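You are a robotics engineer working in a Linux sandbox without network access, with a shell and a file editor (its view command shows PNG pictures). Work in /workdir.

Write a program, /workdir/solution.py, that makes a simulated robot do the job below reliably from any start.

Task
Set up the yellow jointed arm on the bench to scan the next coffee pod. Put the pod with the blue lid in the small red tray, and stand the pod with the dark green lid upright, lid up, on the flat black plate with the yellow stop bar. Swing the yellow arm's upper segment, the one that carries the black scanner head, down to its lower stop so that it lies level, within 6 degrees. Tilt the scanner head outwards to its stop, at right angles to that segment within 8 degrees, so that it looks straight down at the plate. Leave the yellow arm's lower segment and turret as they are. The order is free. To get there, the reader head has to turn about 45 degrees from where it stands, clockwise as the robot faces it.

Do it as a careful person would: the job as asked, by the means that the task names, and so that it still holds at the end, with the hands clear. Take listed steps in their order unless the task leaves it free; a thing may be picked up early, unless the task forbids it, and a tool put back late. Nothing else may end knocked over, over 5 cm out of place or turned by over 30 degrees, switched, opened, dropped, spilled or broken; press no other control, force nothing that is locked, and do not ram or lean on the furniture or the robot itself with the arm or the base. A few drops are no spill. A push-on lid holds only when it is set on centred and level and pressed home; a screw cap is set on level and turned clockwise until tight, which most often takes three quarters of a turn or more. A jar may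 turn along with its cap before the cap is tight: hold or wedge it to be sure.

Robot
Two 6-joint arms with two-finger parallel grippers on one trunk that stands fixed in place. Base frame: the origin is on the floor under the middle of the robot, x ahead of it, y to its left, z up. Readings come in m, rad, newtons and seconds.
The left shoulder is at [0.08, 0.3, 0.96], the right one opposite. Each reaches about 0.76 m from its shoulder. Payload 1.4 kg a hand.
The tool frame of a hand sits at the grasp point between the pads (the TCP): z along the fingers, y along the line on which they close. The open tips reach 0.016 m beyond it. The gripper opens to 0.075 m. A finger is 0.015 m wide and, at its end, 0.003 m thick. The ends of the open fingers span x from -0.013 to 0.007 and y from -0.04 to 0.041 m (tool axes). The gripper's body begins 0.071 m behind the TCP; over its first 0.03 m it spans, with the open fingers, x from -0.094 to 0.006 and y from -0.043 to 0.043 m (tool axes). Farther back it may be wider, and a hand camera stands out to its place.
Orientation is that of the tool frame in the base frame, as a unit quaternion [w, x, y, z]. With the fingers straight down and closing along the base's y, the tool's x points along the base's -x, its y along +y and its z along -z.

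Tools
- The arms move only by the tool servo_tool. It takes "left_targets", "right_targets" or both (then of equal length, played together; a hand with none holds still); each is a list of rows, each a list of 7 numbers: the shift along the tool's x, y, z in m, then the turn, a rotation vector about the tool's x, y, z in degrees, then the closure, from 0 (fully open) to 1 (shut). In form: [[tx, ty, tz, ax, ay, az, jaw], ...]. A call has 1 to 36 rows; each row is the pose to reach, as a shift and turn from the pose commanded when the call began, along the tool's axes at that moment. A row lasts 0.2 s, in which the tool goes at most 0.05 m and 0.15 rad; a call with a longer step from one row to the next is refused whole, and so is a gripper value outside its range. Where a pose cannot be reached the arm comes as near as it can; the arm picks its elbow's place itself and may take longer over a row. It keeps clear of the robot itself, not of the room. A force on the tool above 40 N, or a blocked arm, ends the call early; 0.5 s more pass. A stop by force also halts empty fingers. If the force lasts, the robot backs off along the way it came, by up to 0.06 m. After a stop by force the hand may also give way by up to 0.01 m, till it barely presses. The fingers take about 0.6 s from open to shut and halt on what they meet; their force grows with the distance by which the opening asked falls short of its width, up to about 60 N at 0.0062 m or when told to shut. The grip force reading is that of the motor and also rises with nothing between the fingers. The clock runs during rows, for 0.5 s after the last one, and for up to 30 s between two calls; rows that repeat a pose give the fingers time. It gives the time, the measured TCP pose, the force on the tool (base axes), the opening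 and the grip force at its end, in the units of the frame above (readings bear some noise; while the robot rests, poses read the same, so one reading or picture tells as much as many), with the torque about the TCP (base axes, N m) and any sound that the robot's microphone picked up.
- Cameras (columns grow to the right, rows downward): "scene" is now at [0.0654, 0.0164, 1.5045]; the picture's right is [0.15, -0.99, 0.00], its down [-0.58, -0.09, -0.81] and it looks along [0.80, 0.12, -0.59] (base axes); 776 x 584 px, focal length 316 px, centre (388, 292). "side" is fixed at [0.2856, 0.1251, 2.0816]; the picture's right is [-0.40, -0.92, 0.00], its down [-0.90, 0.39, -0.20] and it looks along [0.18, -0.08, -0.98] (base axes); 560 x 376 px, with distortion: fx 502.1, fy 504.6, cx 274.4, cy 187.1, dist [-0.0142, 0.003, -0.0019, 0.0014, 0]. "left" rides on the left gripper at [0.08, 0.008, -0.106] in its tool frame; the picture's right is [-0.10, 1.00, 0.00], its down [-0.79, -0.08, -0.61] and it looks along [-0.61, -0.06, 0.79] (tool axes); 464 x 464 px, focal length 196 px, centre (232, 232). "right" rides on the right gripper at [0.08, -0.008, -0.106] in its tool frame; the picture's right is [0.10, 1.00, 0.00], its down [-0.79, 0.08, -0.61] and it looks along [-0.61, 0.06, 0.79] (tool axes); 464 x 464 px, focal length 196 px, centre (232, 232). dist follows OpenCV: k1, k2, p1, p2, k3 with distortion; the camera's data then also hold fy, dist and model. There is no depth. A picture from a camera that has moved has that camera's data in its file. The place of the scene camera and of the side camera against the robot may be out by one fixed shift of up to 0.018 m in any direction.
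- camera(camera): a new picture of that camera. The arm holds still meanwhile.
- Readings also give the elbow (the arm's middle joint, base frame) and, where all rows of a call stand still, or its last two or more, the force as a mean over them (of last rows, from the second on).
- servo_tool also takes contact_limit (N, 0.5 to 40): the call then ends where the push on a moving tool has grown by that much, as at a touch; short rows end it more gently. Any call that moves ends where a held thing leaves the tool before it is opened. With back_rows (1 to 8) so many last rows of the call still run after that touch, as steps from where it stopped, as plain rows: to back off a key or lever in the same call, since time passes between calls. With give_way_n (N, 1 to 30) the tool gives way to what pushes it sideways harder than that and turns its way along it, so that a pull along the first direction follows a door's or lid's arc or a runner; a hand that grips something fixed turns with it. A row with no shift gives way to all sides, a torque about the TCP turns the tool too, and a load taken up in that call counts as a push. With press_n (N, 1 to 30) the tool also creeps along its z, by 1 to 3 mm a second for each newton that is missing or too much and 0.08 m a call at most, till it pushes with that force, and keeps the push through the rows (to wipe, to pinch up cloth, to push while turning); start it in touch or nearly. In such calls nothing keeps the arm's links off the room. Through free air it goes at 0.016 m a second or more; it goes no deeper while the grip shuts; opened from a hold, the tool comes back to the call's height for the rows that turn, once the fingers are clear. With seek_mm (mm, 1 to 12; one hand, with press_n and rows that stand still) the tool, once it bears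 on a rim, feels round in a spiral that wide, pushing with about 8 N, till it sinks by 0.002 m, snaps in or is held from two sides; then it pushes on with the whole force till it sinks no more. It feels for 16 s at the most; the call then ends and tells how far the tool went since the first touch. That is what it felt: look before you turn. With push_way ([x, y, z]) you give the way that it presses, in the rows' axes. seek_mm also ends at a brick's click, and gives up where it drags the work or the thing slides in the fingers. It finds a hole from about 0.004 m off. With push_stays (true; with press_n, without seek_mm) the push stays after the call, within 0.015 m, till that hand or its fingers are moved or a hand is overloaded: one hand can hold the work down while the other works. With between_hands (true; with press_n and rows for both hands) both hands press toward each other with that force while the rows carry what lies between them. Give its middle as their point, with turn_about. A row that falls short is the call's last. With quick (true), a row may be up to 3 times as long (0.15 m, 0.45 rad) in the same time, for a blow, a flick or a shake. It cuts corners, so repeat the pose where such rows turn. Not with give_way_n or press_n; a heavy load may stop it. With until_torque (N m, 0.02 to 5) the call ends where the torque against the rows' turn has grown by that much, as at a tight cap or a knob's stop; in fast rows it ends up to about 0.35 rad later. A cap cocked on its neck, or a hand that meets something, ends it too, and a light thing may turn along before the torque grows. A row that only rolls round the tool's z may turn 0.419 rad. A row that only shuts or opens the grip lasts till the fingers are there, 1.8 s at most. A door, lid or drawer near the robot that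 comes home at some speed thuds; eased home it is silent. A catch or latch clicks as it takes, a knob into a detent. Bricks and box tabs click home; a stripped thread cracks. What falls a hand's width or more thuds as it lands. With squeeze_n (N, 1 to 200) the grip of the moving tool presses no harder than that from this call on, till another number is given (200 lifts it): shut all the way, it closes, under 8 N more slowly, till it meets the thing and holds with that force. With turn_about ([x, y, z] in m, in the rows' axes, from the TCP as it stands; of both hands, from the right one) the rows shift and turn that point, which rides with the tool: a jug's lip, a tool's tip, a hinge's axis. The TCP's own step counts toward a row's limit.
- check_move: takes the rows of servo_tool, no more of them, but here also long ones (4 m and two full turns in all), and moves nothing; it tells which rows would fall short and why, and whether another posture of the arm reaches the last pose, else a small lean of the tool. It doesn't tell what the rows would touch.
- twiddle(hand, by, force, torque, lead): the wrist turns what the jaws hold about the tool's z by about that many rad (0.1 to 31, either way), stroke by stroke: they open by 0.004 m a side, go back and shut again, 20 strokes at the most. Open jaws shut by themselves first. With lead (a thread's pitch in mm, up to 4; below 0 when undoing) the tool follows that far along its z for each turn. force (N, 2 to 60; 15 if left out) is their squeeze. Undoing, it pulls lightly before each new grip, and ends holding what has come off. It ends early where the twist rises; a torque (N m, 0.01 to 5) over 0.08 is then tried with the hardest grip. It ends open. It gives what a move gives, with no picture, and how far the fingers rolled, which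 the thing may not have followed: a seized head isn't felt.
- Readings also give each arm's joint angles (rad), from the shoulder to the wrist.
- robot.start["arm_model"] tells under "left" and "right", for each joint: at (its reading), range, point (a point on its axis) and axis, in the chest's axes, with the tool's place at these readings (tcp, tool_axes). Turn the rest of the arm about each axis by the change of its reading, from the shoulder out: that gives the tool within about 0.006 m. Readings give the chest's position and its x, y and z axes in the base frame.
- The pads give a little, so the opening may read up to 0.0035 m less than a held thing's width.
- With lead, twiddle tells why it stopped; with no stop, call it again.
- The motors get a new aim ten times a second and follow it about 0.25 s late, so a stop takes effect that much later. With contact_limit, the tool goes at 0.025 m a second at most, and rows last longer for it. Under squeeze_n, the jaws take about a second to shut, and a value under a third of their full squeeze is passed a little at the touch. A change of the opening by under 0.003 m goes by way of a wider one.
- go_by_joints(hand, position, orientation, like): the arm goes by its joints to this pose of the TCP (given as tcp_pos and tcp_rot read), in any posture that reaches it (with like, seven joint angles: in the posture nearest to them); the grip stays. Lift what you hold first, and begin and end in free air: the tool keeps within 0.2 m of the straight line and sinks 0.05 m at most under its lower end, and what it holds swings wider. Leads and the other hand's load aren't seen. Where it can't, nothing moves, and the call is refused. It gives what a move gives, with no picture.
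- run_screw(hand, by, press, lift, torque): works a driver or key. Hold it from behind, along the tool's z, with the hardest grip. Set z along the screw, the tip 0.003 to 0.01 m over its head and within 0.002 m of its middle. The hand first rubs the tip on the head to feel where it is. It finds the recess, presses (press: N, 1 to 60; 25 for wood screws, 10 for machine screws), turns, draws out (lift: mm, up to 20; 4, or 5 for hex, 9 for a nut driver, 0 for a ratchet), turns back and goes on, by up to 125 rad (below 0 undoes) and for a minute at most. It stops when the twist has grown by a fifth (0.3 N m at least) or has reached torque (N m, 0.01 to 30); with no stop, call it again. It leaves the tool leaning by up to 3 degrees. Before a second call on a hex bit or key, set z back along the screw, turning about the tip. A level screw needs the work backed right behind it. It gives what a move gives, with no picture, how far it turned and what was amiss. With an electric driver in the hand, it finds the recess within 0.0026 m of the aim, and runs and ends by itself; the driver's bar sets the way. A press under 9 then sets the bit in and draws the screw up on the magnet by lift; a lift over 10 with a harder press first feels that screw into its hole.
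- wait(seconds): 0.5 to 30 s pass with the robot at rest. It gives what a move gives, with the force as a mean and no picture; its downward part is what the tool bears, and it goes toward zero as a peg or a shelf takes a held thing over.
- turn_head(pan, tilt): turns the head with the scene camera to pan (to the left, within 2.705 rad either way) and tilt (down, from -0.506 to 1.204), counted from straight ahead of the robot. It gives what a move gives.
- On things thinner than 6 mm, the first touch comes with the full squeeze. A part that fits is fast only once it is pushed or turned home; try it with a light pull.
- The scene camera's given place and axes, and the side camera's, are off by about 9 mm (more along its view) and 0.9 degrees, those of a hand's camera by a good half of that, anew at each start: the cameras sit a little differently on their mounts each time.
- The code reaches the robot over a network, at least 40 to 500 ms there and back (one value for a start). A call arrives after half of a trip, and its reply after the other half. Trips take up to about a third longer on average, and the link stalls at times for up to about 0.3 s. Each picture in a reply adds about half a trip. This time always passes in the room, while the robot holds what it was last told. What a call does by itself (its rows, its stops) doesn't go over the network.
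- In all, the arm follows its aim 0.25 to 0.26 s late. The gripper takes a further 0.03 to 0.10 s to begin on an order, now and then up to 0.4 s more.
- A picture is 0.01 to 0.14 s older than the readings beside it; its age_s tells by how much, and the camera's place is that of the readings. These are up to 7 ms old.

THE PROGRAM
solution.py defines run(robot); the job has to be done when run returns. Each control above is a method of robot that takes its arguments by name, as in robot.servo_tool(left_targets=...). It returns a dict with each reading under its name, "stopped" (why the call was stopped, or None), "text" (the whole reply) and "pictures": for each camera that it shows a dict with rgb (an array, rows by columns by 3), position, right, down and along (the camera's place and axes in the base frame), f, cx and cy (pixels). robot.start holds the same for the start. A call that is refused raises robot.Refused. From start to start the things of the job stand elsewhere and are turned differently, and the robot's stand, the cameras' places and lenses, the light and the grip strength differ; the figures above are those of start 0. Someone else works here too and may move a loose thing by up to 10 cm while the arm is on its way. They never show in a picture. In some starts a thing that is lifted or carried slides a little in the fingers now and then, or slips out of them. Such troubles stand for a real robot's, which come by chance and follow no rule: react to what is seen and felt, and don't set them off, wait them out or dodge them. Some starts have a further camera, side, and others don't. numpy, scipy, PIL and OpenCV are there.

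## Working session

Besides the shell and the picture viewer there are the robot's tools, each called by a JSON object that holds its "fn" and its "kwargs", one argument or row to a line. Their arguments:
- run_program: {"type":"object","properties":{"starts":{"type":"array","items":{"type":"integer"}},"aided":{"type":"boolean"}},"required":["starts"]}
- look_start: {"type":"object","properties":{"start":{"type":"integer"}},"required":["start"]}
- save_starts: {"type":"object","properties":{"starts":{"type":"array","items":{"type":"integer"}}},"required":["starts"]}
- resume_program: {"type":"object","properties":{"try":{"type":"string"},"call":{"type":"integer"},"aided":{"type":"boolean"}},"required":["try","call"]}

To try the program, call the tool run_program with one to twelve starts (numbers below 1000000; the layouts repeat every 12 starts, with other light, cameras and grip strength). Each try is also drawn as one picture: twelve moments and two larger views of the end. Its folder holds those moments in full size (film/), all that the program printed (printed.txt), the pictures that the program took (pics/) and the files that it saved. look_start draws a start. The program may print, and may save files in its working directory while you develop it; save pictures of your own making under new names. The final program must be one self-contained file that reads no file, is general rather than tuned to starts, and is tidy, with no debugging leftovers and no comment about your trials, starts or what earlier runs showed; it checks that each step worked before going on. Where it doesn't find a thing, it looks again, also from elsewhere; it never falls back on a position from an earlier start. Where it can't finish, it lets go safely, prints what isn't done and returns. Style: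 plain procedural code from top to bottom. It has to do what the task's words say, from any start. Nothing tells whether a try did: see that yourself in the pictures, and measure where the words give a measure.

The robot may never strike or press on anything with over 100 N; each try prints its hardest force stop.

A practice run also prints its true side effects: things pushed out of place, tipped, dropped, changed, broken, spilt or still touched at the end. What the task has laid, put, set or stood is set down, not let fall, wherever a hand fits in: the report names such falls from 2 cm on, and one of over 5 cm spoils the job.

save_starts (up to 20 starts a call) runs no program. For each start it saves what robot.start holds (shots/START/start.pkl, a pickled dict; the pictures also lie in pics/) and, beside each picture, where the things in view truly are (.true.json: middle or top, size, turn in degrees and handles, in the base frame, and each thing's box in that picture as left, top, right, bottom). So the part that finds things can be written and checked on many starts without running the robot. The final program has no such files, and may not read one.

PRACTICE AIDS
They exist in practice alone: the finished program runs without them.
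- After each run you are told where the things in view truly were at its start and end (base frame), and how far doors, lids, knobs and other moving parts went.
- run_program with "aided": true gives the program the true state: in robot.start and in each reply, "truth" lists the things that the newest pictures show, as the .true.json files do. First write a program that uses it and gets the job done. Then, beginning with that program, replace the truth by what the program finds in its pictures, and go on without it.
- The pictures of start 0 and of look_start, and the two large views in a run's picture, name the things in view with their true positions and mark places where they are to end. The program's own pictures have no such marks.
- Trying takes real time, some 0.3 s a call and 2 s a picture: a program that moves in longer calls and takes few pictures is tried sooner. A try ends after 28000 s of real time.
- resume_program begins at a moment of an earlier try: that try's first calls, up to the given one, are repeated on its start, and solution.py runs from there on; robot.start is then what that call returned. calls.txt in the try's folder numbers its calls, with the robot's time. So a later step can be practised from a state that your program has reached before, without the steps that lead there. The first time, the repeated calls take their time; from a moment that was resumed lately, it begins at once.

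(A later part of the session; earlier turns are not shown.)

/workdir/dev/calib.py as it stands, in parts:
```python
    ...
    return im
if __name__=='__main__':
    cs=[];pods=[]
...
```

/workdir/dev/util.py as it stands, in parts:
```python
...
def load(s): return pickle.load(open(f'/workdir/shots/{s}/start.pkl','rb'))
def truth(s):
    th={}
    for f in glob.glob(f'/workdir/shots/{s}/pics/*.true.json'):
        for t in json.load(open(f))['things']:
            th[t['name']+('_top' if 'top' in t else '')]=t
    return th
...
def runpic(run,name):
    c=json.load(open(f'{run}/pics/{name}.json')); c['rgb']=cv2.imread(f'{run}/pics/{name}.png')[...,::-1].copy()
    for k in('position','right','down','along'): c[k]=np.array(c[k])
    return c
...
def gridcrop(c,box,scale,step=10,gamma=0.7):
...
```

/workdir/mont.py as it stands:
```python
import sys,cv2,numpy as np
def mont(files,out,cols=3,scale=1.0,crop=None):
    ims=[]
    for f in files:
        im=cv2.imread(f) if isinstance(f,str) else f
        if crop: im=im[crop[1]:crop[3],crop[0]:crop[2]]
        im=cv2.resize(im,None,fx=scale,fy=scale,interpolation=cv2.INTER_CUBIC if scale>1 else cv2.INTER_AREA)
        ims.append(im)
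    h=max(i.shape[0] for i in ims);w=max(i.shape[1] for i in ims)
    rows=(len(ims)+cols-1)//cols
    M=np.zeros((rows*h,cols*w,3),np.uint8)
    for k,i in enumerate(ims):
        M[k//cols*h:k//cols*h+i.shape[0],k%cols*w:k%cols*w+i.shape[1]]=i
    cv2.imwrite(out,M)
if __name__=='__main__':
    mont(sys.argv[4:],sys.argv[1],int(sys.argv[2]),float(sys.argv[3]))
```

View /workdir/v/a.png

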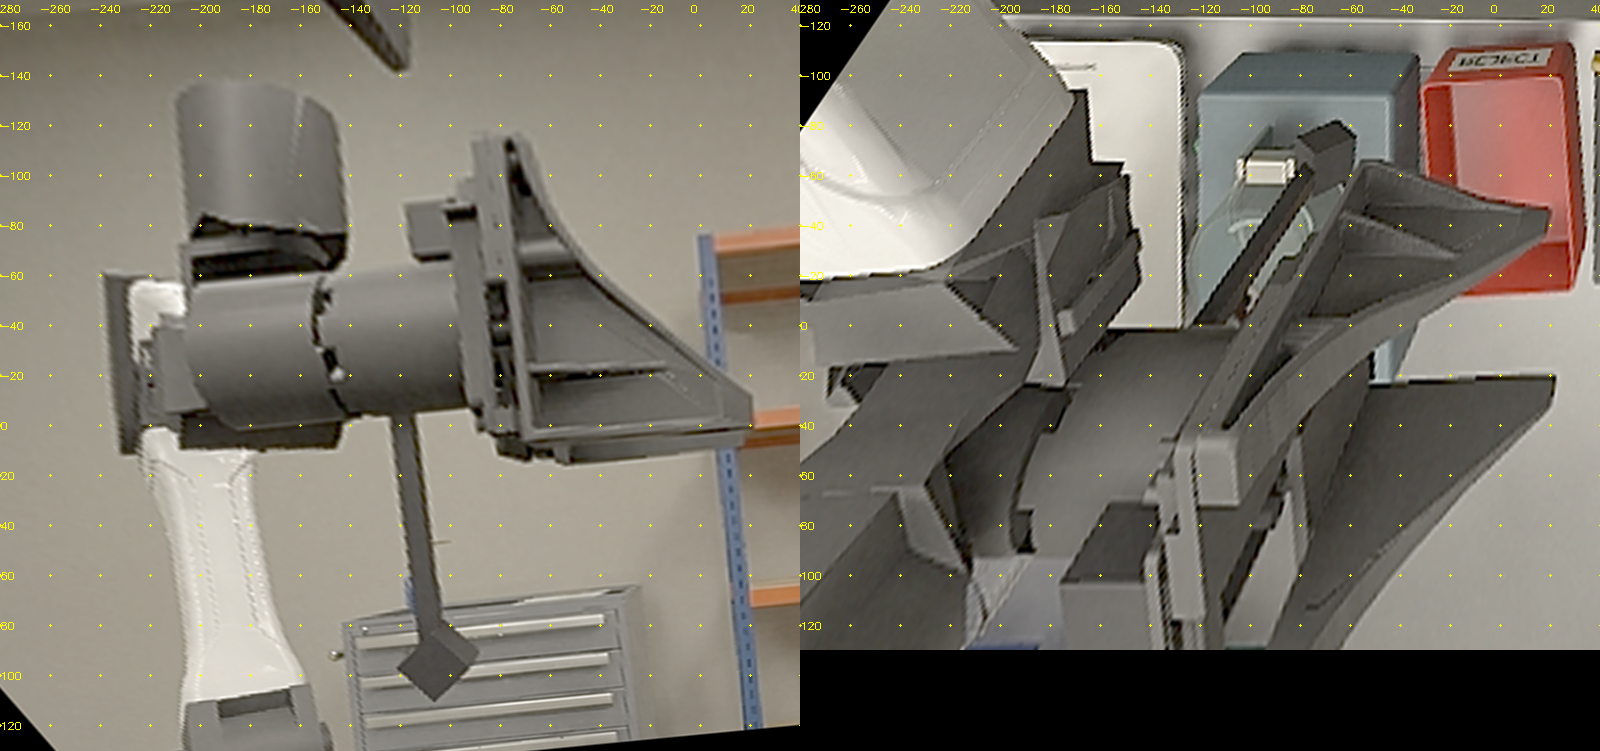

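View /workdir/v/b.png

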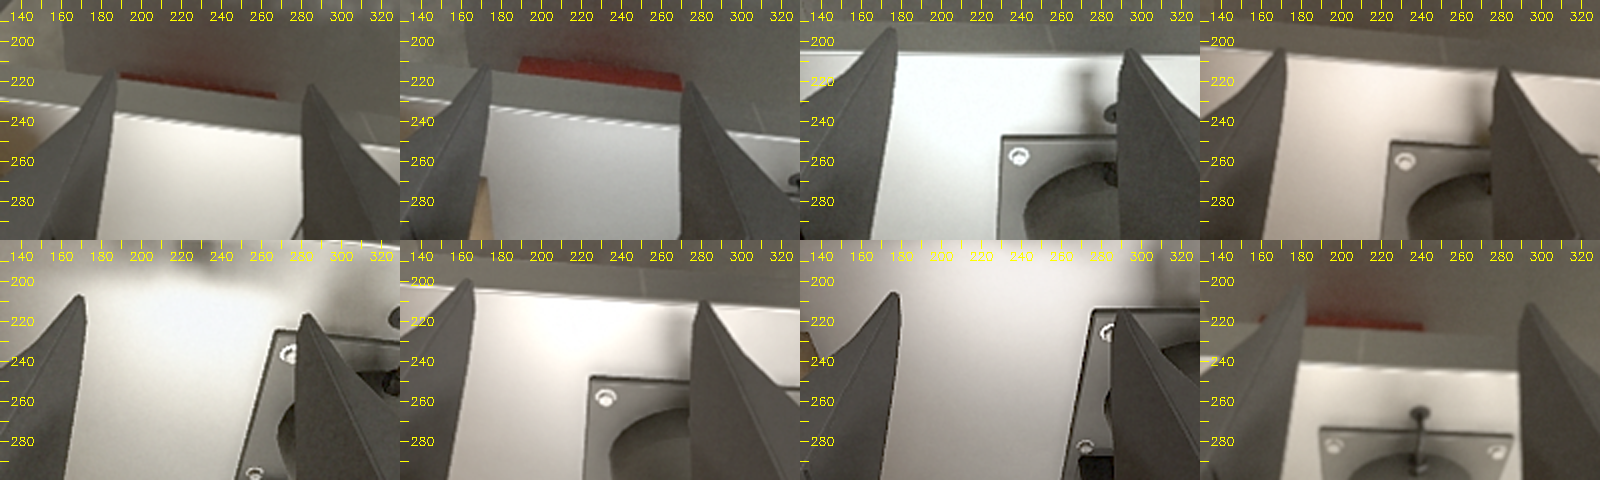

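```bash
cd /workdir; cat > dev/m3.py <<'E'
import sys; sys.path.insert(0,'dev')
from util import *
from scipy.spatial.transform import Rotation as Rot
np.set_printoptions(precision=4,suppress=True,linewidth=150)
for h in('left','right'):
    A=[]
    for s in range(20):
        d=load(s);c=d['pictures'][h];q=d[h+'_tcp_rot'];R=Rot.from_quat(q[1:]+q[:1]).as_matrix()
        A.append(np.r_[R.T@(c['position']-d[h+'_tcp_pos']),R.T@c['right'],R.T@c['down'],R.T@c['along']])
    print(h,np.mean(A,0),np.std(A,0))
a=gridcrop(runpic('runs/002_start3','023_left'),(70,190,420,370),4.5,gamma=.5)
cv2.imwrite('v/a.png',a)
E
python3 dev/m3.py
```

```text
left [ 0.0792  0.0079 -0.1061 -0.0975  0.9952 -0.0002 -0.7871 -0.0772 -0.612  -0.6091 -0.0595  0.7909] [0.0007 0.0007 0.0005 0.0011 0.0001 0.0011 0.0008 0.0009 0.0011 0.001  0.0014 0.0008]
right [ 0.0796 -0.008  -0.1066  0.098   0.9952  0.0003 -0.7872  0.0776 -0.6118 -0.6089  0.0598  0.791 ] [0.0006 0.0006 0.0003 0.001  0.0001 0.0011 0.0008 0.0011 0.001  0.001  0.0009 0.0008]
```

View /workdir/v/a.png

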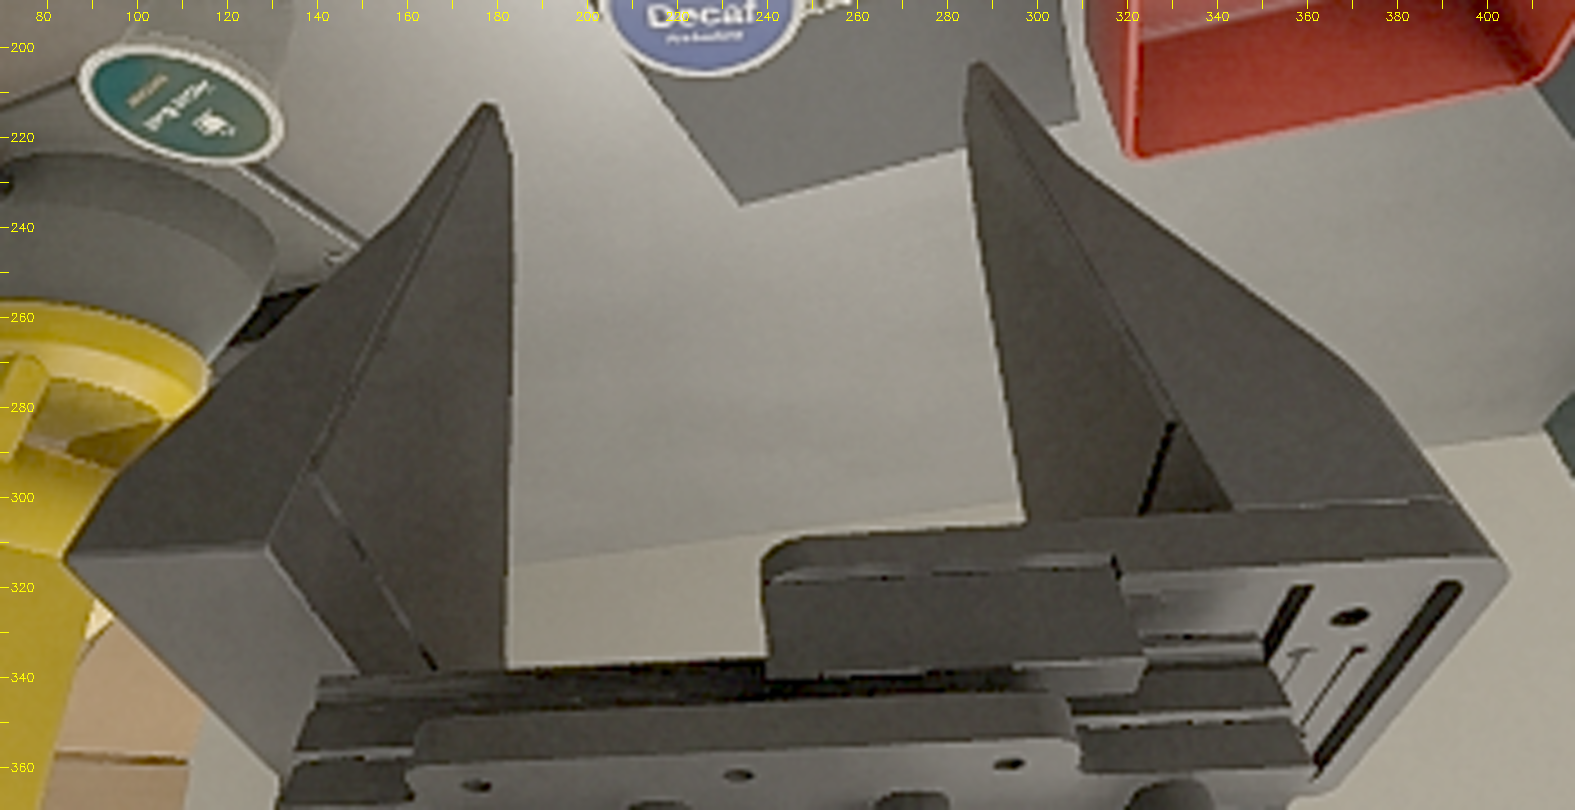

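```bash
cd /workdir; cat > dev/vis.py <<'E'
import numpy as np, cv2
from scipy.spatial.transform import Rotation as Rot
X, Y, Z = np.eye(3)
LIGHT, YELLOW, RED = 0, 1, 2

def unit(v):
    v = np.asarray(v, float)
    return v / np.maximum(np.linalg.norm(v, axis=-1, keepdims=True), 1e-12)

def turn(axis, degrees):
    return Rot.from_rotvec(np.asarray(axis, float) * np.radians(degrees)).as_matrix()

def make_view(picture):
    rgb = np.asarray(picture["rgb"], np.float32)
    r, g, b = rgb[..., 0], rgb[..., 1], rgb[..., 2]
    light = 16.0 * np.sqrt(rgb.mean(2) + 4.0)
    return {"rgb": rgb, "maps": np.stack([light, np.minimum(r, g) - b, r - g]),
            "pos": np.array(picture["position"], float),
            "axes": np.array([picture["right"], picture["down"], picture["along"]], float).T,
            "f": float(picture["f"]), "mid": np.array([picture["cx"], picture["cy"]]) - 0.5, "hidden": None}

def project(view, points):
    local = (np.asarray(points, float) - view["pos"]) @ view["axes"]
    depth = local[..., 2:]
    return np.where(depth > 0.02, view["mid"] + view["f"] * local[..., :2] / np.maximum(depth, 0.02), -1e4)

def sample(image, uv):
    flat = uv.reshape(-1, 2).astype(np.float32)
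    pad = -len(flat) % 1024
    grid = np.concatenate([flat, np.zeros((pad, 2), np.float32)]).reshape(-1, 1024, 2)
    out = cv2.remap(image, grid, None, cv2.INTER_LINEAR, borderMode=cv2.BORDER_REPLICATE)
    return out.reshape((-1,) + image.shape[2:])[:len(flat)].reshape(uv.shape[:-1] + image.shape[2:])

def in_sight(view, uv):
    rows, cols = view["rgb"].shape[:2]
    seen = (uv > 3).all(-1) & (uv[..., 0] < cols - 4) & (uv[..., 1] < rows - 4)
    return seen if view["hidden"] is None else seen & (sample(view["hidden"], uv) < 0.5)

def line(a, b, count, rising, channel=LIGHT):
    a, b = np.asarray(a, float), np.asarray(b, float)
    points = a + (b - a) * np.linspace(0, 1, count)[:, None]
    return np.c_[points, np.tile(np.r_[unit(b - a), rising, channel], (count, 1))]

def arc(centre, u, v, radius, degrees, sign=1, channel=LIGHT):
    a = np.radians(np.asarray(degrees, float))[:, None]
    out = np.cos(a) * u + np.sin(a) * v
    return np.c_[centre + radius * out, np.cos(a) * v - np.sin(a) * u, sign * out, np.full(len(a), channel)]

def displaced(points, centre, move):
    move = np.atleast_2d(move)
    rot = Rot.from_rotvec(move[:, 3:]).as_matrix()
    return np.einsum("mij,nj->mni", rot, points - centre) + centre + move[:, None, :3]

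def edge_pixels(view, outline, centre, move):
    p = outline[:, :3]
    uv, ahead, aside = (project(view, displaced(q, centre, move))
                        for q in (p, p + 1e-3 * outline[:, 3:6], p + 1e-3 * outline[:, 6:9]))
    normal = unit(ahead - uv)[..., ::-1] * [-1, 1]
    return uv, normal * np.sign(((aside - uv) * normal).sum(-1, keepdims=True))

def edge_scores(view, outline, centre, moves, blur):
    """Mean edge strength along the outline for each of the rigid moves."""
    key = ("slope", blur)
    if key not in view:
        soft = [cv2.GaussianBlur(m, (0, 0), blur) for m in view["maps"]]
        view[key] = [np.dstack(np.gradient(m)[::-1]) * 2.5 * np.hypot(blur, 0.8) for m in soft]
    uv, normal = edge_pixels(view, outline, centre, moves)
    score = np.zeros(uv.shape[:2])
    for channel in np.unique(outline[:, 9]).astype(int):
        own = outline[:, 9] == channel
        slope = sample(view[key][channel], uv[:, own])
        across = (slope * normal[:, own]).sum(-1)
        size = np.linalg.norm(slope, axis=-1)
        score[:, own] = np.maximum(across / (size + 1e-6), 0) ** 6 * size / (size + 12.0)
    return (score * in_sight(view, uv)).mean(1)

def edge_offsets(view, outline, uv, normal, reach):
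    steps = np.arange(-reach - 1, reach + 1.01, 0.25)
    at = uv[:, None, None] + steps[None, :, None, None] * normal[:, None, None] \
        + np.array([-1.0, 0, 1])[None, None, :, None] * (normal[:, ::-1] * [-1, 1])[:, None, None]
    profile = np.zeros(at.shape[:2])
    for channel in np.unique(outline[:, 9]).astype(int):
        own = outline[:, 9] == channel
        profile[own] = sample(view["maps"][channel], at[own]).mean(2)
    rise, steps = profile[:, 8:] - profile[:, :-8], steps[4:-4]
    best = np.argmax(rise * np.exp(-0.5 * (steps / reach) ** 2), 1)
    rows = np.arange(len(best))
    inner = np.clip(best, 2, len(steps) - 3)
    lo, top, hi = rise[rows, inner - 2], rise[rows, inner], rise[rows, inner + 2]
    offset = steps[inner] + 0.5 * np.clip(0.5 * (hi - lo) / np.maximum(2 * top - lo - hi, 1e-3), -1, 1)
    return offset, (top > 7) & (best == inner) & in_sight(view, uv)

def refine(view, outline, centre, move, spread, reaches=(5, 4, 3, 2, 2)):
    spread = np.maximum(spread, 1e-7)
    move = np.array(move, float)
    for reach in reaches:
        uv, normal = edge_pixels(view, outline, centre, move)
        uv, normal = uv[0], normal[0]
        offset, found = edge_offsets(view, outline, uv, normal, reach)
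        nudged = project(view, displaced(outline[:, :3], centre, move + 1e-5 * np.eye(6)))
        jac = ((nudged - uv) * normal).sum(-1).T / 1e-5 * spread
        step = np.zeros(6)
        for _ in range(4):
            weight = found / (1 + ((offset - jac @ step) / (0.3 * reach)) ** 2)
            info = jac.T @ (jac * weight[:, None]) + np.eye(6)
            step = np.linalg.solve(info, jac.T @ (weight * offset) - move / spread)
        move = move + step * spread
    hits = found & (np.abs(offset - jac @ step) < 1.0)
    return move, hits, in_sight(view, uv)

def match(view, outline, centre, spread, tries=3000, blur=2.5, keep=6):
    spread = np.asarray(spread, float)
    rng = np.random.default_rng(0)
    draws = np.r_[np.zeros((1, 6)), rng.normal(size=(tries, 6))] * (spread > 0)
    for width in (0.3, 0.15, None):
        score = edge_scores(view, outline, centre, draws * spread, blur) * np.exp(-0.004 * (draws ** 2).sum(1))
        best = draws[np.argsort(-score)]
        if width:
            best = best[:tries // 75]
            draws = np.r_[best, np.repeat(best, 25, 0) + width * rng.normal(size=(25 * len(best), 6)) * (spread > 0)]
    fits = [refine(view, outline, centre, d * spread, spread) for d in best[:4 * keep:4]]
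    return max(fits, key=lambda fit: fit[1].sum())
E
cat > dev/fing.py <<'E'
import sys; sys.path.insert(0,'dev')
from util import *
from vis import *
from scipy.optimize import least_squares
np.set_printoptions(precision=4,suppress=True,linewidth=150)
def toolview(c,h):
    v=make_view(c);s=1 if h=='left' else -1
    v['pos']=np.array([0.0795,0.008*s,-0.1063]);v['axes']=np.array([[-0.0978*s,0.9952,0],[-0.7871,-0.0774*s,-0.6119],[-0.609,-0.0597*s,0.791]]).T
    return v
P0=np.array([0.0375,0.0385, 0.0395,0.0425,0.059,0.062, 0.0375, 0.016,-0.056])
def outline(p):
    o=[]
    for s in(1,-1):
        o+=[line([-0.016,s*p[0],0.012],[-0.055,s*p[1],-0.035],12,-s*Y),line([0.006,s*p[2],0.013],[0.006,s*p[3],-0.001],5,s*Y),
            line([0.006,s*(p[3]+.001),-0.006],[0.006,s*p[4],-0.038],10,s*Y),line([0.006,s*(p[4]+.001),-0.043],[0.006,s*p[5],-0.052],4,s*Y),
            line([0.006,s*0.0382,p[7]],[0.006,s*0.039,p[7]],3,Z)]
    o+=[line([0.004,0.008,p[8]],[0.004,0.024,p[8]],5,Z)]
    return np.concatenate(o)
def draw(v,o,centre,move,hits=None,sc=3):
    im=cv2.resize((255*(v['rgb'][...,::-1]/255)**.6).astype(np.uint8),None,fx=sc,fy=sc,interpolation=cv2.INTER_CUBIC)
    for k,u in enumerate(project(v,displaced(o[:,:3],centre,move))[0]):
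        if abs(u).max()<5000: cv2.circle(im,tuple(((u+.5)*sc).astype(int)),2,(0,255,0) if hits is None or hits[k] else (255,0,255),-1)
    return im
if __name__=='__main__':
    V=[toolview(load(s)['pictures'][h],h) for s in range(20) for h in('left','right')]
    sp=np.r_[0.005,0.005,0.006,[0.006]*3];p=P0.copy()
    for it in range(3):
        o=outline(p);F=[match(v,o,v['pos'],sp,tries=1500) for v in V];M=[]
        for v,(m,h,s) in zip(V,F):
            uv,n=edge_pixels(v,o,v['pos'],m);off,f=edge_offsets(v,o,uv[0],n[0],4-it);M.append((uv[0]+off[:,None]*n[0],n[0],f))
        def res(x):
            o=outline(x[:9]);r=[(x[:9]-P0)/0.01,[(x[0]-0.0375)/0.0002]]
            for k,(v,(m,n,f)) in enumerate(zip(V,M)):
                mv=x[9+6*k:][:6];r+=[((project(v,displaced(o[:,:3],v['pos'],mv))[0]-m)*n).sum(1)[f],mv/sp*.5]
            return np.concatenate(r)
        r=least_squares(res,np.r_[p,np.ravel([f[0] for f in F])],loss='cauchy',f_scale=0.7,x_scale=0.01,max_nfev=6);p=r.x[:9];print(p,np.median(abs(r.fun)))
    mv=r.x[9:].reshape(-1,6);print(mv.mean(0),mv.std(0),[round(f[1].mean(),2) for f in F])
    mont([draw(v,outline(p),v['pos'],m,f[1],1.5)[250:530,90:620] for v,m,f in list(zip(V,mv,F))[:12]],'v/a.png',3)
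E
time python3 dev/fing.py | sed 's/np.float64//g'
```

```text
[ 0.0373  0.0393  0.0418  0.0434  0.0585  0.0621  0.0375  0.0196 -0.0547] 0.32068441726197766
[ 0.0375  0.0395  0.0413  0.0435  0.0584  0.0618  0.0375  0.0209 -0.0547] 0.21418979772722707
[ 0.0372  0.0391  0.0406  0.0432  0.0581  0.0612  0.0375  0.0214 -0.0539] 0.17226495068028003
[ 0.0023  0.0002 -0.0099 -0.0007 -0.0013 -0.0008] [0.005  0.0034 0.0058 0.0047 0.0039 0.005 ] [(0.85), (0.71), (0.74), (0.71), (0.73), (0.75), (0.73), (0.74), (0.84), (0.67), (0.79), (0.75), (0.7), (0.63), (0.75), (0.7), (0.78), (0.81), (0.85), (0.79), (0.82), (0.73), (0.75), (0.71), (0.9), (0.7), (0.85), (0.75), (0.73), (0.75), (0.74), (0.75), (0.89), (0.68), (0.75), (0.77), (0.75), (0.67), (0.77), (0.75)]
real	0m47.018s
user	0m35.891s
sys	0m1.842s
```

View /workdir/v/a.png

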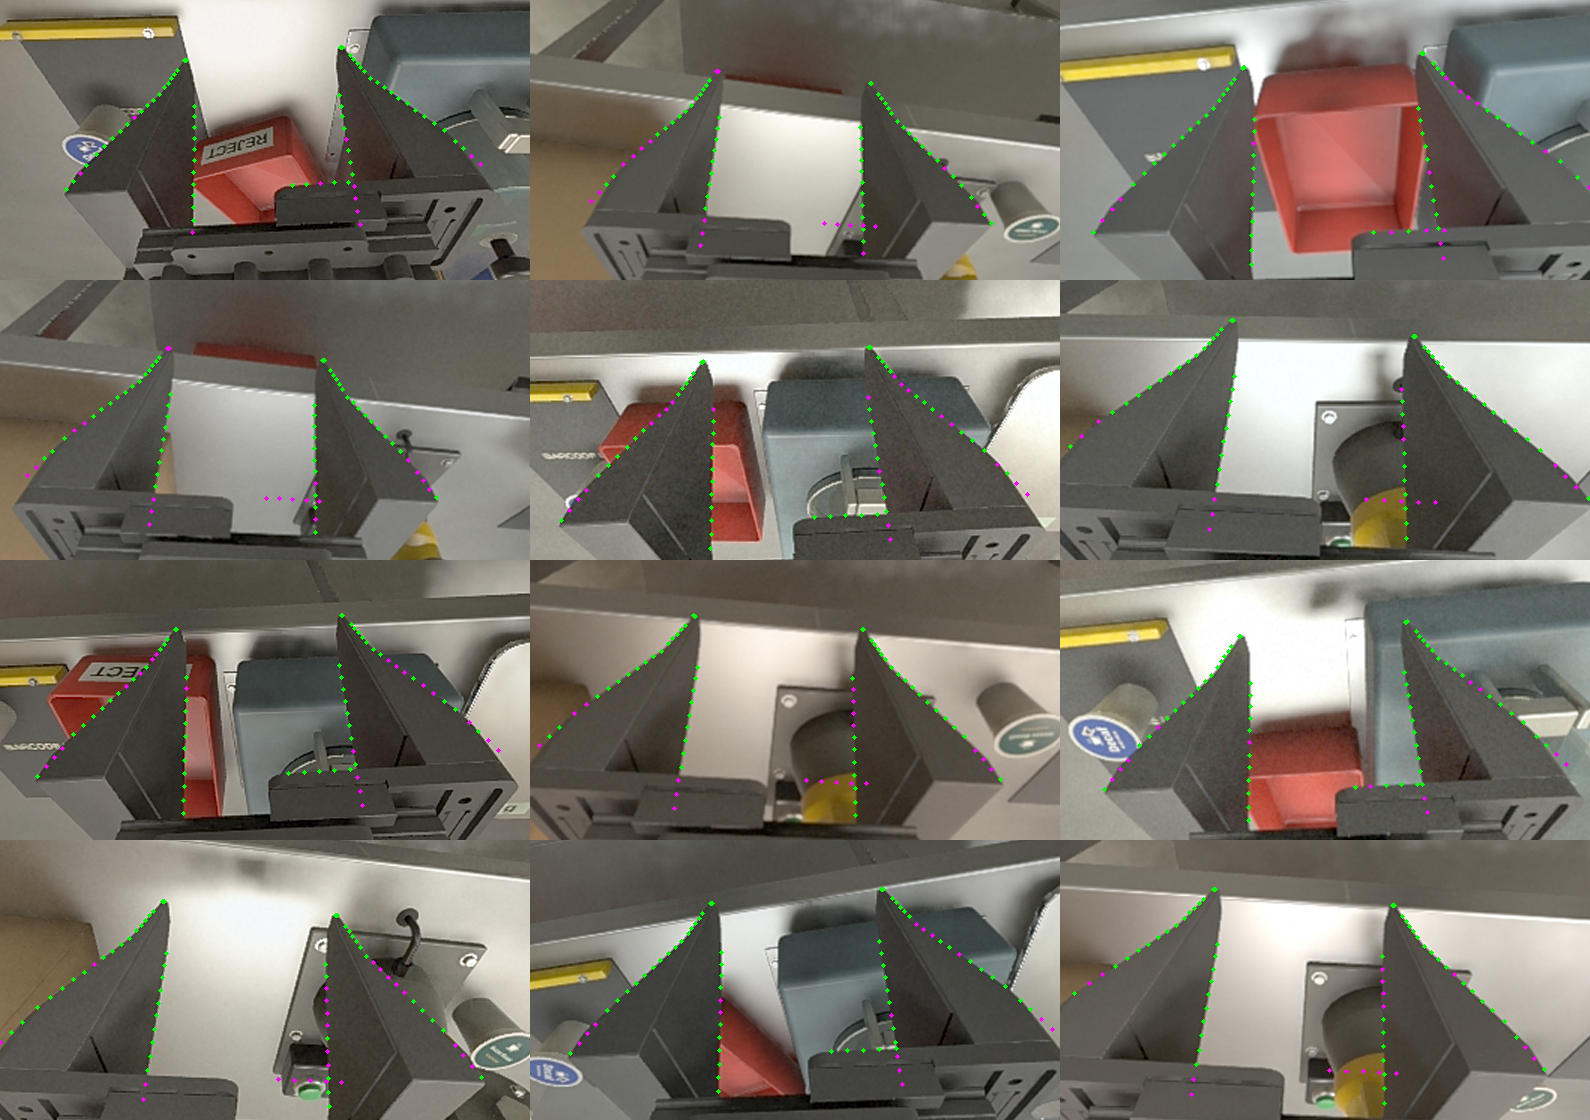

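```bash
cd /workdir; cat > dev/kin.py <<'E'
BENCH = 0.8
SIDE = {"left": 1.0, "right": -1.0}
POD_HEIGHT, POD_RADIUS = 0.045, 0.025
PLATE = np.array([0.0, 0.295, BENCH + 0.003])
SHOULDER_HUB = np.array([0.0, 0.0, BENCH + 0.13])
LOWER = np.array([0.0, np.sin(np.radians(10)), np.cos(np.radians(10))])
ELBOW_HUB = SHOULDER_HUB + 0.26 * LOWER
FINGER = np.array([[0.005, 0.002, 0.014], [-0.011, 0.002, 0.014], [0.004, 0.003, 0.0], [-0.02, 0.003, 0.0],
                   [0.004, 0.011, -0.02], [-0.034, 0.009, -0.02], [0.004, 0.02, -0.04], [-0.05, 0.018, -0.04],
                   [0.004, 0.024, -0.058], [-0.045, 0.024, -0.058], [-0.092, 0.024, -0.058],
                   [0.004, 0.024, -0.07], [-0.092, 0.024, -0.07]])
BODY = np.array([[x, y, z, 0.006] for x in (0.0, -0.045, -0.088) for y in (-0.04, 0.0, 0.04) for z in (-0.077, -0.09)]
                + [[-0.045, 0, z, 0.032] for z in (-0.115, -0.14, -0.17)]
                + [[0.02, 0, -0.115, 0.009], [0.05, 0, -0.115, 0.011], [0.088, 0, -0.116, 0.022]])


def aim(heading, tilt, roll=0.0):
    """Tool axes: fingers down, then tilted forward, then swung to the heading."""
    return turn(Z, heading) @ turn(Y, -tilt) @ np.diag([-1.0, 1.0, -1.0]) @ turn(Z, roll)


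def arm_posture(hand, pos, rot):
    """Spheres along the arm for a TCP pose in the base frame, and the reach to spare (m)."""
    wrist = pos + rot @ [-0.0446, 0.0, -0.166]
    foot = np.array([0.06, 0.3 * SIDE[hand], 0.96])
    out = unit((wrist - foot) * [1, 1, 0])
    pitch_axis = np.array([-out[1], out[0], 0.0])
    tool = rot[:, 2]
    sideways = tool @ pitch_axis
    link = unit(tool - sideways * pitch_axis)
    yaw_axis = (link @ out) * Z - link[2] * out
    shoulder, knuckle = foot + 0.02 * out, wrist - 0.074 * link
    far = np.linalg.norm(knuckle - shoulder)
    along = (knuckle - shoulder) / far
    near = min((far ** 2 + 0.264 ** 2 - 0.252 ** 2) / (2 * far), 0.264)
    elbow = shoulder + near * along + np.sqrt(0.264 ** 2 - near ** 2) * ((along @ out) * Z - along[2] * out)
    forearm = knuckle - elbow
    pitch = np.arctan2(link @ out, -link[2]) - np.arctan2(forearm @ out, -forearm[2]) + 0.24
    roll = np.arccos(np.clip(-rot[:, 0] @ yaw_axis, -1, 1))
    lean = np.arctan2((elbow - shoulder) @ out, (elbow - shoulder)[2])
    angles = min(1.53 - abs(pitch), 1.4 - abs(np.arcsin(np.clip(sideways, -1, 1))), 2.05 - roll, 1.3 + lean, out[0])
    spare = min(0.516 - far, far - 0.12, 0.1 * angles)
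    centres = np.array([wrist + 0.06 * yaw_axis, wrist - 0.035 * link] + [knuckle - k * forearm for k in np.linspace(0, 1, 6)])
    return np.c_[centres, [0.04, 0.04, 0.04, 0.035, 0.035, 0.04, 0.045, 0.05]], spare


def block(centre, half, axes=np.eye(3), rounded=False):
    """An obstacle: a box, or a cylinder about the third of its axes."""
    return np.r_[centre, half, np.ravel(axes), rounded]


def segment_axes(degrees):
    return turn(X, degrees)


def fixtures(lift):
    """The yellow arm and its fixed neighbours in the cell frame, the upper segment raised by lift degrees."""
    upper, lower, across = turn(X, lift), turn(X, 80), turn(Y, 90)
    return [block([0.03, 0, BENCH + 0.004], [0.1, 0.07, 0.005]),
            block([0.092, 0, BENCH + 0.024], [0.032, 0.065, 0.024]),
            block([0, 0, BENCH + 0.035], [0.054, 0.054, 0.035], rounded=True),
            block([0, 0, BENCH + 0.08], [0.045, 0.045, 0.015], rounded=True),
            block(SHOULDER_HUB - 0.012 * X, [0.032, 0.032, 0.05], across, True),
            block(SHOULDER_HUB + 0.13 * LOWER, [0.023, 0.13, 0.024], lower),
            block(ELBOW_HUB - 0.014 * X, [0.032, 0.032, 0.046], across, True),
            block([0.025, 0.58, BENCH + 0.035], [0.12, 0.085, 0.035]),
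            block([0.0, 0.58, BENCH + 0.1], [0.065, 0.065, 0.047], rounded=True),
            block([0.11, -0.37, BENCH + 0.145], [0.2, 0.16, 0.145]),
            block(ELBOW_HUB + upper @ [0, 0.135, 0], [0.019, 0.135, 0.019], upper),
            block(ELBOW_HUB + upper @ [-0.015, 0.23, -0.035], [0.04, 0.045, 0.045], upper)]


def distance(spheres, blocks):
    """Gap between each sphere and the nearest obstacle."""
    blocks = np.asarray(blocks)
    local = np.abs(np.einsum("nbi,bij->nbj", spheres[:, None, :3] - blocks[:, :3], blocks[:, 6:15].reshape(-1, 3, 3)))
    rounded = blocks[:, 15] > 0
    local[:, rounded, 0] = np.hypot(local[:, rounded, 0], local[:, rounded, 1])
    local[:, rounded, 1] = 0.0
    over = local - blocks[:, 3:6]
    gap = np.linalg.norm(np.maximum(over, 0), axis=-1) + np.minimum(over.max(-1), 0)
    return gap.min(1) - spheres[:, 3]


def hand_spheres(pos, rot, width):
    finger = FINGER + [0, width / 2, 0]
    points = np.r_[finger, finger * [1, -1, 1], BODY[:, :3]]
    return np.c_[pos + points @ rot.T, np.r_[np.full(2 * len(FINGER), 0.002), BODY[:, 3]]]
E
cat > dev/t1.py <<'E'
import sys; sys.path.insert(0,'dev')
from util import *
exec(open('dev/vis.py').read()+open('dev/kin.py').read())
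np.set_printoptions(precision=3,suppress=True,linewidth=150)
print(arm_posture('left',np.array([0.3966,0.3008,0.8939]),aim(0,0)))
def room(h,T,p,R,w,obs):
    a,sp=arm_posture(h,p+T,R);a[:,:3]-=T;s=np.r_[hand_spheres(p,R,w),a]
    return min(distance(s,obs).min(),(s[4:,2]-s[4:,3])[np.r_[0:9,13:len(s)-4]].min()-BENCH),sp
def trayb(c,yaw):
    R=turn(Z,yaw);c=np.array([c[0],c[1],BENCH+.027])
    return [block(c+R@[s*0.052,0,0],[0.003,0.085,0.027],R) for s in(1,-1)]+[block(c+R@[0,s*0.082,0],[0.055,0.003,0.027],R) for s in(1,-1)]
for s in range(12):
    t=truth(s);T=np.array(t['yellow arm turret']['pivot'])*[1,1,0]
    G=np.array(t['coffee pod']['centre'])-T;B=np.array(t['rejected decaf pod']['centre'])-T;Tr=np.array(t['reject tray']['centre'])-T
    tb=trayb(Tr,t['reject tray']['yaw']);gb=[block(G,[.025,.025,.023],rounded=True)]
    print('==',s,T)
    for name,p,w,obs in(('B',B,.075,tb+gb),('T',Tr,.06,tb+gb),('G',G,.075,tb),('P',PLATE+.022*Z,.075,tb)):
        p=p*[1,1,0]+[0,0,0.833];out=''
        for h in SIDE:
            o=''
            for tilt in(10,20,30,35,40,45,50,55):
                best=(-1,0)
                for az in range(-90,91,10):
                    c,sp=room(h,T,p,aim(az,tilt),w,fixtures(30)+obs)
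                    if sp>0.008 and c>best[0]: best=(c,az)
                o+=' %3d/%3d'%(best[0]*1000,best[1]) if best[0]>0 else '    .   '
            out+=' |'+o
        print(name,out)
E
time python3 dev/t1.py
```

```text
(array([[0.501, 0.301, 1.06 , 0.04 ],
       [0.441, 0.301, 1.095, 0.04 ],
       [0.441, 0.301, 1.134, 0.04 ],
       [0.392, 0.301, 1.146, 0.035],
       [0.344, 0.301, 1.159, 0.035],
       [0.295, 0.3  , 1.172, 0.04 ],
       [0.246, 0.3  , 1.184, 0.045],
       [0.197, 0.3  , 1.197, 0.05 ]]), np.float64(0.04506394552937514))
== 0 [ 0.51 -0.13  0.  ]
B  |  50/-90  48/ 40  46/ 30  45/ 20  43/ 20  30/-30  18/-50   5/-80 |    .       .       .       .     43/ 30  30/ 10  18/ 10   5/  0
T  |    .      6/-10   6/ 60   5/ 60   5/ 20   3/ 60   3/ 60   3/ 60 |    .       .       .       .       .       .       .       .   
G  |    .       .     19/-80  20/-80  21/-80  23/-80  18/-80   5/-90 |   4/ 70   3/ 20  15/-70  16/-60  16/-60  12/-50  12/-50   5/-50
P  |  50/ 50  48/ 40  46/ 30  45/ 30  43/ 30  30/ 10  18/-40   5/-80 |    .       .       .       .       .     30/ 30  18/ 10   5/ 10
== 1 [ 0.51 -0.13  0.  ]
B  |    .     44/ 40  43/ 10  41/ 10  38/  0  30/-10  18/-20   5/-90 |    .       .       .       .       .       .       .      5/ 20
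T  |   6/ 90  23/ 90  26/ 90  22/ 90  19/ 90  15/ 90  11/ 90   5/ 90 |    .       .       .       .       .       .       .       .   
G  |  50/-10  48/-90  46/-90  45/-80  43/-70  30/-90  18/-90   5/-90 |    .     48/-40  46/-40  45/-40  43/-40  30/-40  18/-40   5/-40
P  |  50/-90  48/ 90  46/ 80  45/ 70  43/ 70  30/ 20  18/-80   5/-90 |    .       .       .       .       .     30/ 30  18/ 10   5/ 10
== 2 [ 0.56 -0.23  0.  ]
B  |    .       .     12/-70   9/-70   7/ 40   7/ 40   7/ 40   5/ 20 |    .       .       .       .       .     10/ 50  13/ 60   5/ 20
T  |    .      7/-40  13/ 70   9/ 70   6/ 70   3/ 40   2/ 40   3/ 40 |    .       .       .       .       .       .       .       .   
G  |    .       .       .       .       .       .       .       .    |    .       .       .     12/  0  18/-10  18/-10  18/-10   5/-30
P  |    .     27/-40  35/-80  34/ 40  36/ 40  30/ 20  18/-80   5/-90 |    .       .       .     34/ 40  43/ 70  30/ 20  18/  0   5/-10
== 3 [ 0.56 -0.23  0.  ]
B  |    .     48/ 50  46/ 10  45/ 10  43/ 10  30/-10  18/-40   5/-90 |    .       .     46/ 10  45/ 10  43/ 10  30/-10  18/-30   5/-30
T  |   9/ 90  21/ 90  21/ 80  18/ 80  14/ 80   4/ 70   3/ 30   3/ 40 |    .       .       .       .       .       .       .      3/ 40
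G  |    .       .     44/-70  45/-80  43/-80  30/-90  18/-90   5/-90 |  33/ 60  33/-70  46/-80  44/-70  43/-70  30/-60  18/-60   5/-60
P  |    .     22/-40  37/-80  32/ 40  33/ 40  30/ 20  18/  0   5/-90 |    .       .       .     32/ 40  43/ 70  30/ 20  18/  0   5/-10
== 4 [ 0.51 -0.18  0.  ]
B  |  50/-90  48/-90  46/-30  45/-30  43/-30  30/-50  18/-90   5/-90 |    .       .       .     45/ 10  43/  0  30/  0  18/-10   5/-10
T  |    .       .      7/ 50   7/ 50   5/ 50   3/ 40   3/ 40   3/ 40 |    .       .       .       .       .       .       .       .   
G  |    .       .       .     16/-80  23/-90  22/-90  18/-90   5/-90 |    .       .      0/-10   1/-60   9/-60  11/-60   9/-50   5/-50
P  |  50/-90  48/-80  46/-70  45/-10  43/-10  30/-70  18/-80   5/-80 |    .       .       .     45/ 30  43/ 10  30/  0  18/-10   5/-10
== 5 [ 0.56 -0.23  0.  ]
B  |    .     26/-60  26/-70  29/ 40  28/ 40  28/ 40  18/-10   5/-70 |    .       .     28/ 40  45/ 70  43/ 60  30/ 50  18/-10   5/-20
T  |    .       .      6/-20   6/-20   5/-20   3/-20   2/-20   2/-20 |    .       .       .       .       .       .       .       .   
G  |    .       .       .       .       .       .     18/-50   5/-60 |    .       .       .     45/  0  43/-10  30/-20  18/-30   5/-30
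P  |    .      6/-40  15/-70   9/-60   7/ 40   6/ 40   6/ 40   5/ 40 |    .       .       .      7/ 40  29/ 70  30/ 80  18/ 60   5/ 40
== 6 [ 0.51 -0.18  0.  ]
B  |  41/-90  34/-90  24/ 80  25/ 80  19/ 70  18/ 70  18/ 70   5/ 20 |    .       .       .     19/ 70  24/ 80  30/ 90  18/ 70   5/ 20
T  |   6/ 90  23/ 90  26/ 90  22/ 90  19/ 90   8/ 80   5/ 80   3/ 80 |    .       .       .       .       .       .       .       .   
G  |    .       .       .     13/-70  22/-80  23/-90  18/-90   5/-90 |    .      4/-20   2/-10   3/-10   9/-50  11/-50  11/-50   5/-50
P  |  50/-90  46/-90  45/ 70  45/ 70  43/ 70  30/ 20  18/-80   5/-90 |    .       .       .     43/ 60  43/ 70  30/ 20  18/  0   5/-10
== 7 [ 0.61 -0.28  0.  ]
B  |    .      6/-50  14/-80   7/-70   5/ 40   5/ 40   5/ 40   5/ 40 |    .       .     22/ 70  29/ 80  29/ 80  29/ 80  18/ 70   5/ 50
T  |    .       .      5/  0   5/  0   5/ 40   3/ 40   2/ 30   3/ 40 |    .       .       .       .       .       .       .      3/ 40
G  |    .       .       .       .       .       .       .      5/-50 |    .       .       .     45/-10  43/-20  30/-30  18/-30   5/-30
P  |    .       .       .      4/-30   5/  0   5/ 10  10/ 20   5/ 20 |    .       .       .       .     12/ 40  19/ 60  18/ 60   5/ 20
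== 8 [ 0.56 -0.23  0.  ]
B  |    .       .     38/ 30  35/ 30  32/ 30  28/ 30  18/-60   5/-60 |    .       .     38/ 30  35/ 30  32/ 30  28/ 30  18/-20   5/-20
T  |    .      5/-20   5/ 10   6/ 50   5/ 50   3/ 40   2/ 40   3/ 50 |    .       .       .       .       .       .       .       .   
G  |    .       .     46/-80  45/-80  43/-70  30/-80  18/-90   5/-90 |  50/-80  48/-60  46/-60  45/-60  43/-50  30/-50  18/-50   5/-50
P  |    .     17/-40  21/-60  19/ 40  20/ 40  20/ 40  18/ 20   5/-60 |    .       .       .     19/ 40  29/ 70  30/ 80  18/ 20   5/ 10
== 9 [ 0.51 -0.13  0.  ]
B  |  50/-90  48/-90  32/-80  33/ 60  33/ 60  30/ 60  18/ 20   5/-90 |    .       .       .       .       .       .     18/ 20   5/ 10
T  |   6/ 90  23/ 90  26/ 90  22/ 90  19/ 90  15/ 90  11/ 90   5/ 90 |    .       .       .       .       .       .       .       .   
G  |    .     32/-80  46/-90  45/-90  43/-90  30/-90  18/-90   5/-90 |    .     27/ 30  32/-20  32/-30  33/-30  30/-30  18/-30   5/-30
P  |  50/-90  48/ 90  46/ 80  45/ 70  43/ 70  30/ 20  18/-80   5/-90 |    .       .       .       .       .     30/ 30  18/ 10   5/ 10
== 10 [ 0.56 -0.18  0.  ]
B  |    .     11/-50  21/-80  12/ 50  12/ 50  12/ 50  11/ 50   5/ 20 |    .       .       .       .       .       .       .      5/ 20
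T  |   6/ 90  14/ 80  18/ 80  15/ 80  11/ 80   3/ 40   2/ 40   3/ 40 |    .       .       .       .       .       .       .       .   
G  |    .       .       .       .       .      2/-40   8/-60   5/-70 |    .       .       .       .      0/-20   0/-30   4/-40   5/-40
P  |    .     45/-80  37/-90  38/ 50  39/ 50  30/ 20  18/-80   5/-90 |    .       .       .       .       .     30/ 20  18/ 10   5/  0
== 11 [ 0.46 -0.13  0.  ]
B  |  50/-70  43/-80  35/ 80  35/ 20  36/ 20  30/ 20  18/-90   5/-90 |    .       .       .     35/ 20  36/ 20  30/ 20  18/  0   5/-10
T  |  16/ 90  22/ 90  24/ 90  21/ 90  17/ 90  14/ 90  11/ 90   3/ 40 |    .       .       .       .       .       .       .       .   
G  |    .     48/-80  46/-50  45/-50  43/-40  30/-50  18/-60   5/-90 |    .       .     28/ 20  45/  0  43/-10  30/-20  18/-20   5/-20
P  |  50/-90  44/-90  33/ 80  34/ 80  28/ 70  28/ 70  18/ 50   5/ 10 |    .       .       .     24/ 60  34/ 80  30/ 80  18/ 50   5/ 10
real	0m13.067s
user	0m12.793s
sys	0m0.215s
```

```bash
cd /workdir; sed -i 's/block(\[0.092, 0, BENCH + 0.024\], \[0.032, 0.065, 0.024\]),/block([0.092, 0, BENCH + 0.019], [0.03, 0.064, 0.019]),\n            block([0.091, -0.04, BENCH + 0.04], [0.016, 0.016, 0.008], rounded=True),/' dev/kin.py; cat > dev/t2.py <<'E'
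exec(open('dev/t1.py').read().split('for s in range(12)')[0])
for s in (10,2,0,4,6):
    t=truth(s);T=np.array(t['yellow arm turret']['pivot'])*[1,1,0]
    G=np.array(t['coffee pod']['centre'])-T;G[2]=0.838;obs=fixtures(30);res=[]
    for h in SIDE:
      res=[]
      for tilt in range(20,60,5):
        for az in range(-110,91,5):
            R=aim(az,tilt);c,sp=room(h,T,G,R,0.07,obs)
            if sp>0.006:
                a,sp=arm_posture(h,G+T,R);a[:,:3]-=T;S=np.r_[hand_spheres(G,R,0.07),a];D=np.array([distance(S,[o]) for o in obs])
                res.append((round(c*1000),tilt,az,round(sp*1000),tuple(map(int,np.unravel_index(D.argmin(),D.shape)))))
      print(s,G,h,sorted(res)[::-1][:4])
E
python3 dev/t2.py
```

```text
(array([[0.501, 0.301, 1.06 , 0.04 ],
       [0.441, 0.301, 1.095, 0.04 ],
       [0.441, 0.301, 1.134, 0.04 ],
       [0.392, 0.301, 1.146, 0.035],
       [0.344, 0.301, 1.159, 0.035],
       [0.295, 0.3  , 1.172, 0.04 ],
       [0.246, 0.3  , 1.184, 0.045],
       [0.197, 0.3  , 1.197, 0.05 ]]), np.float64(0.04506394552937514))
10 [0.035 0.099 0.838] left [(12, 50, -65, 10, (3, 14)), (10, 55, -60, 32, (3, 14)), (10, 55, -65, 25, (3, 14)), (10, 55, -70, 17, (3, 14))]
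10 [0.035 0.099 0.838] right [(9, 55, -35, 39, (3, 14)), (8, 55, -25, 65, (3, 18)), (8, 55, -30, 54, (3, 18)), (8, 55, -40, 23, (3, 14))]
2 [0.075 0.128 0.838] left []
2 [0.075 0.128 0.838] right [(23, 40, -10, 24, (1, 14)), (23, 35, -5, 10, (1, 17)), (22, 50, -10, 58, (1, 14)), (22, 50, -15, 51, (1, 14))]
0 [-0.054  0.093  0.838] left [(25, 45, -80, 83, (0, 13)), (25, 40, -80, 82, (0, 13)), (25, 35, -80, 80, (0, 1)), (24, 40, -85, 83, (0, 0))]
0 [-0.054  0.093  0.838] right [(20, 35, -65, 9, (0, 13)), (18, 40, -60, 13, (0, 13)), (18, 35, -60, 19, (0, 13)), (17, 50, -55, 14, (0, 13))]
4 [0.006 0.103 0.838] left [(27, 45, -90, 21, (1, 1)), (27, 40, -90, 9, (1, 1)), (26, 45, -85, 31, (0, 13)), (26, 45, -95, 10, (1, 1))]
4 [0.006 0.103 0.838] right [(15, 45, -60, 10, (3, 14)), (13, 50, -55, 22, (3, 14)), (13, 45, -55, 23, (3, 14)), (12, 40, -60, 12, (5, 23))]
6 [0.015 0.108 0.838] left [(29, 45, -85, 26, (1, 1)), (29, 40, -85, 12, (0, 14)), (28, 45, -80, 35, (0, 13)), (27, 40, -80, 20, (0, 14))]
6 [0.015 0.108 0.838] right [(16, 50, -55, 12, (3, 14)), (16, 45, -55, 13, (3, 14)), (15, 50, -50, 28, (3, 14)), (15, 45, -50, 27, (3, 14))]
```

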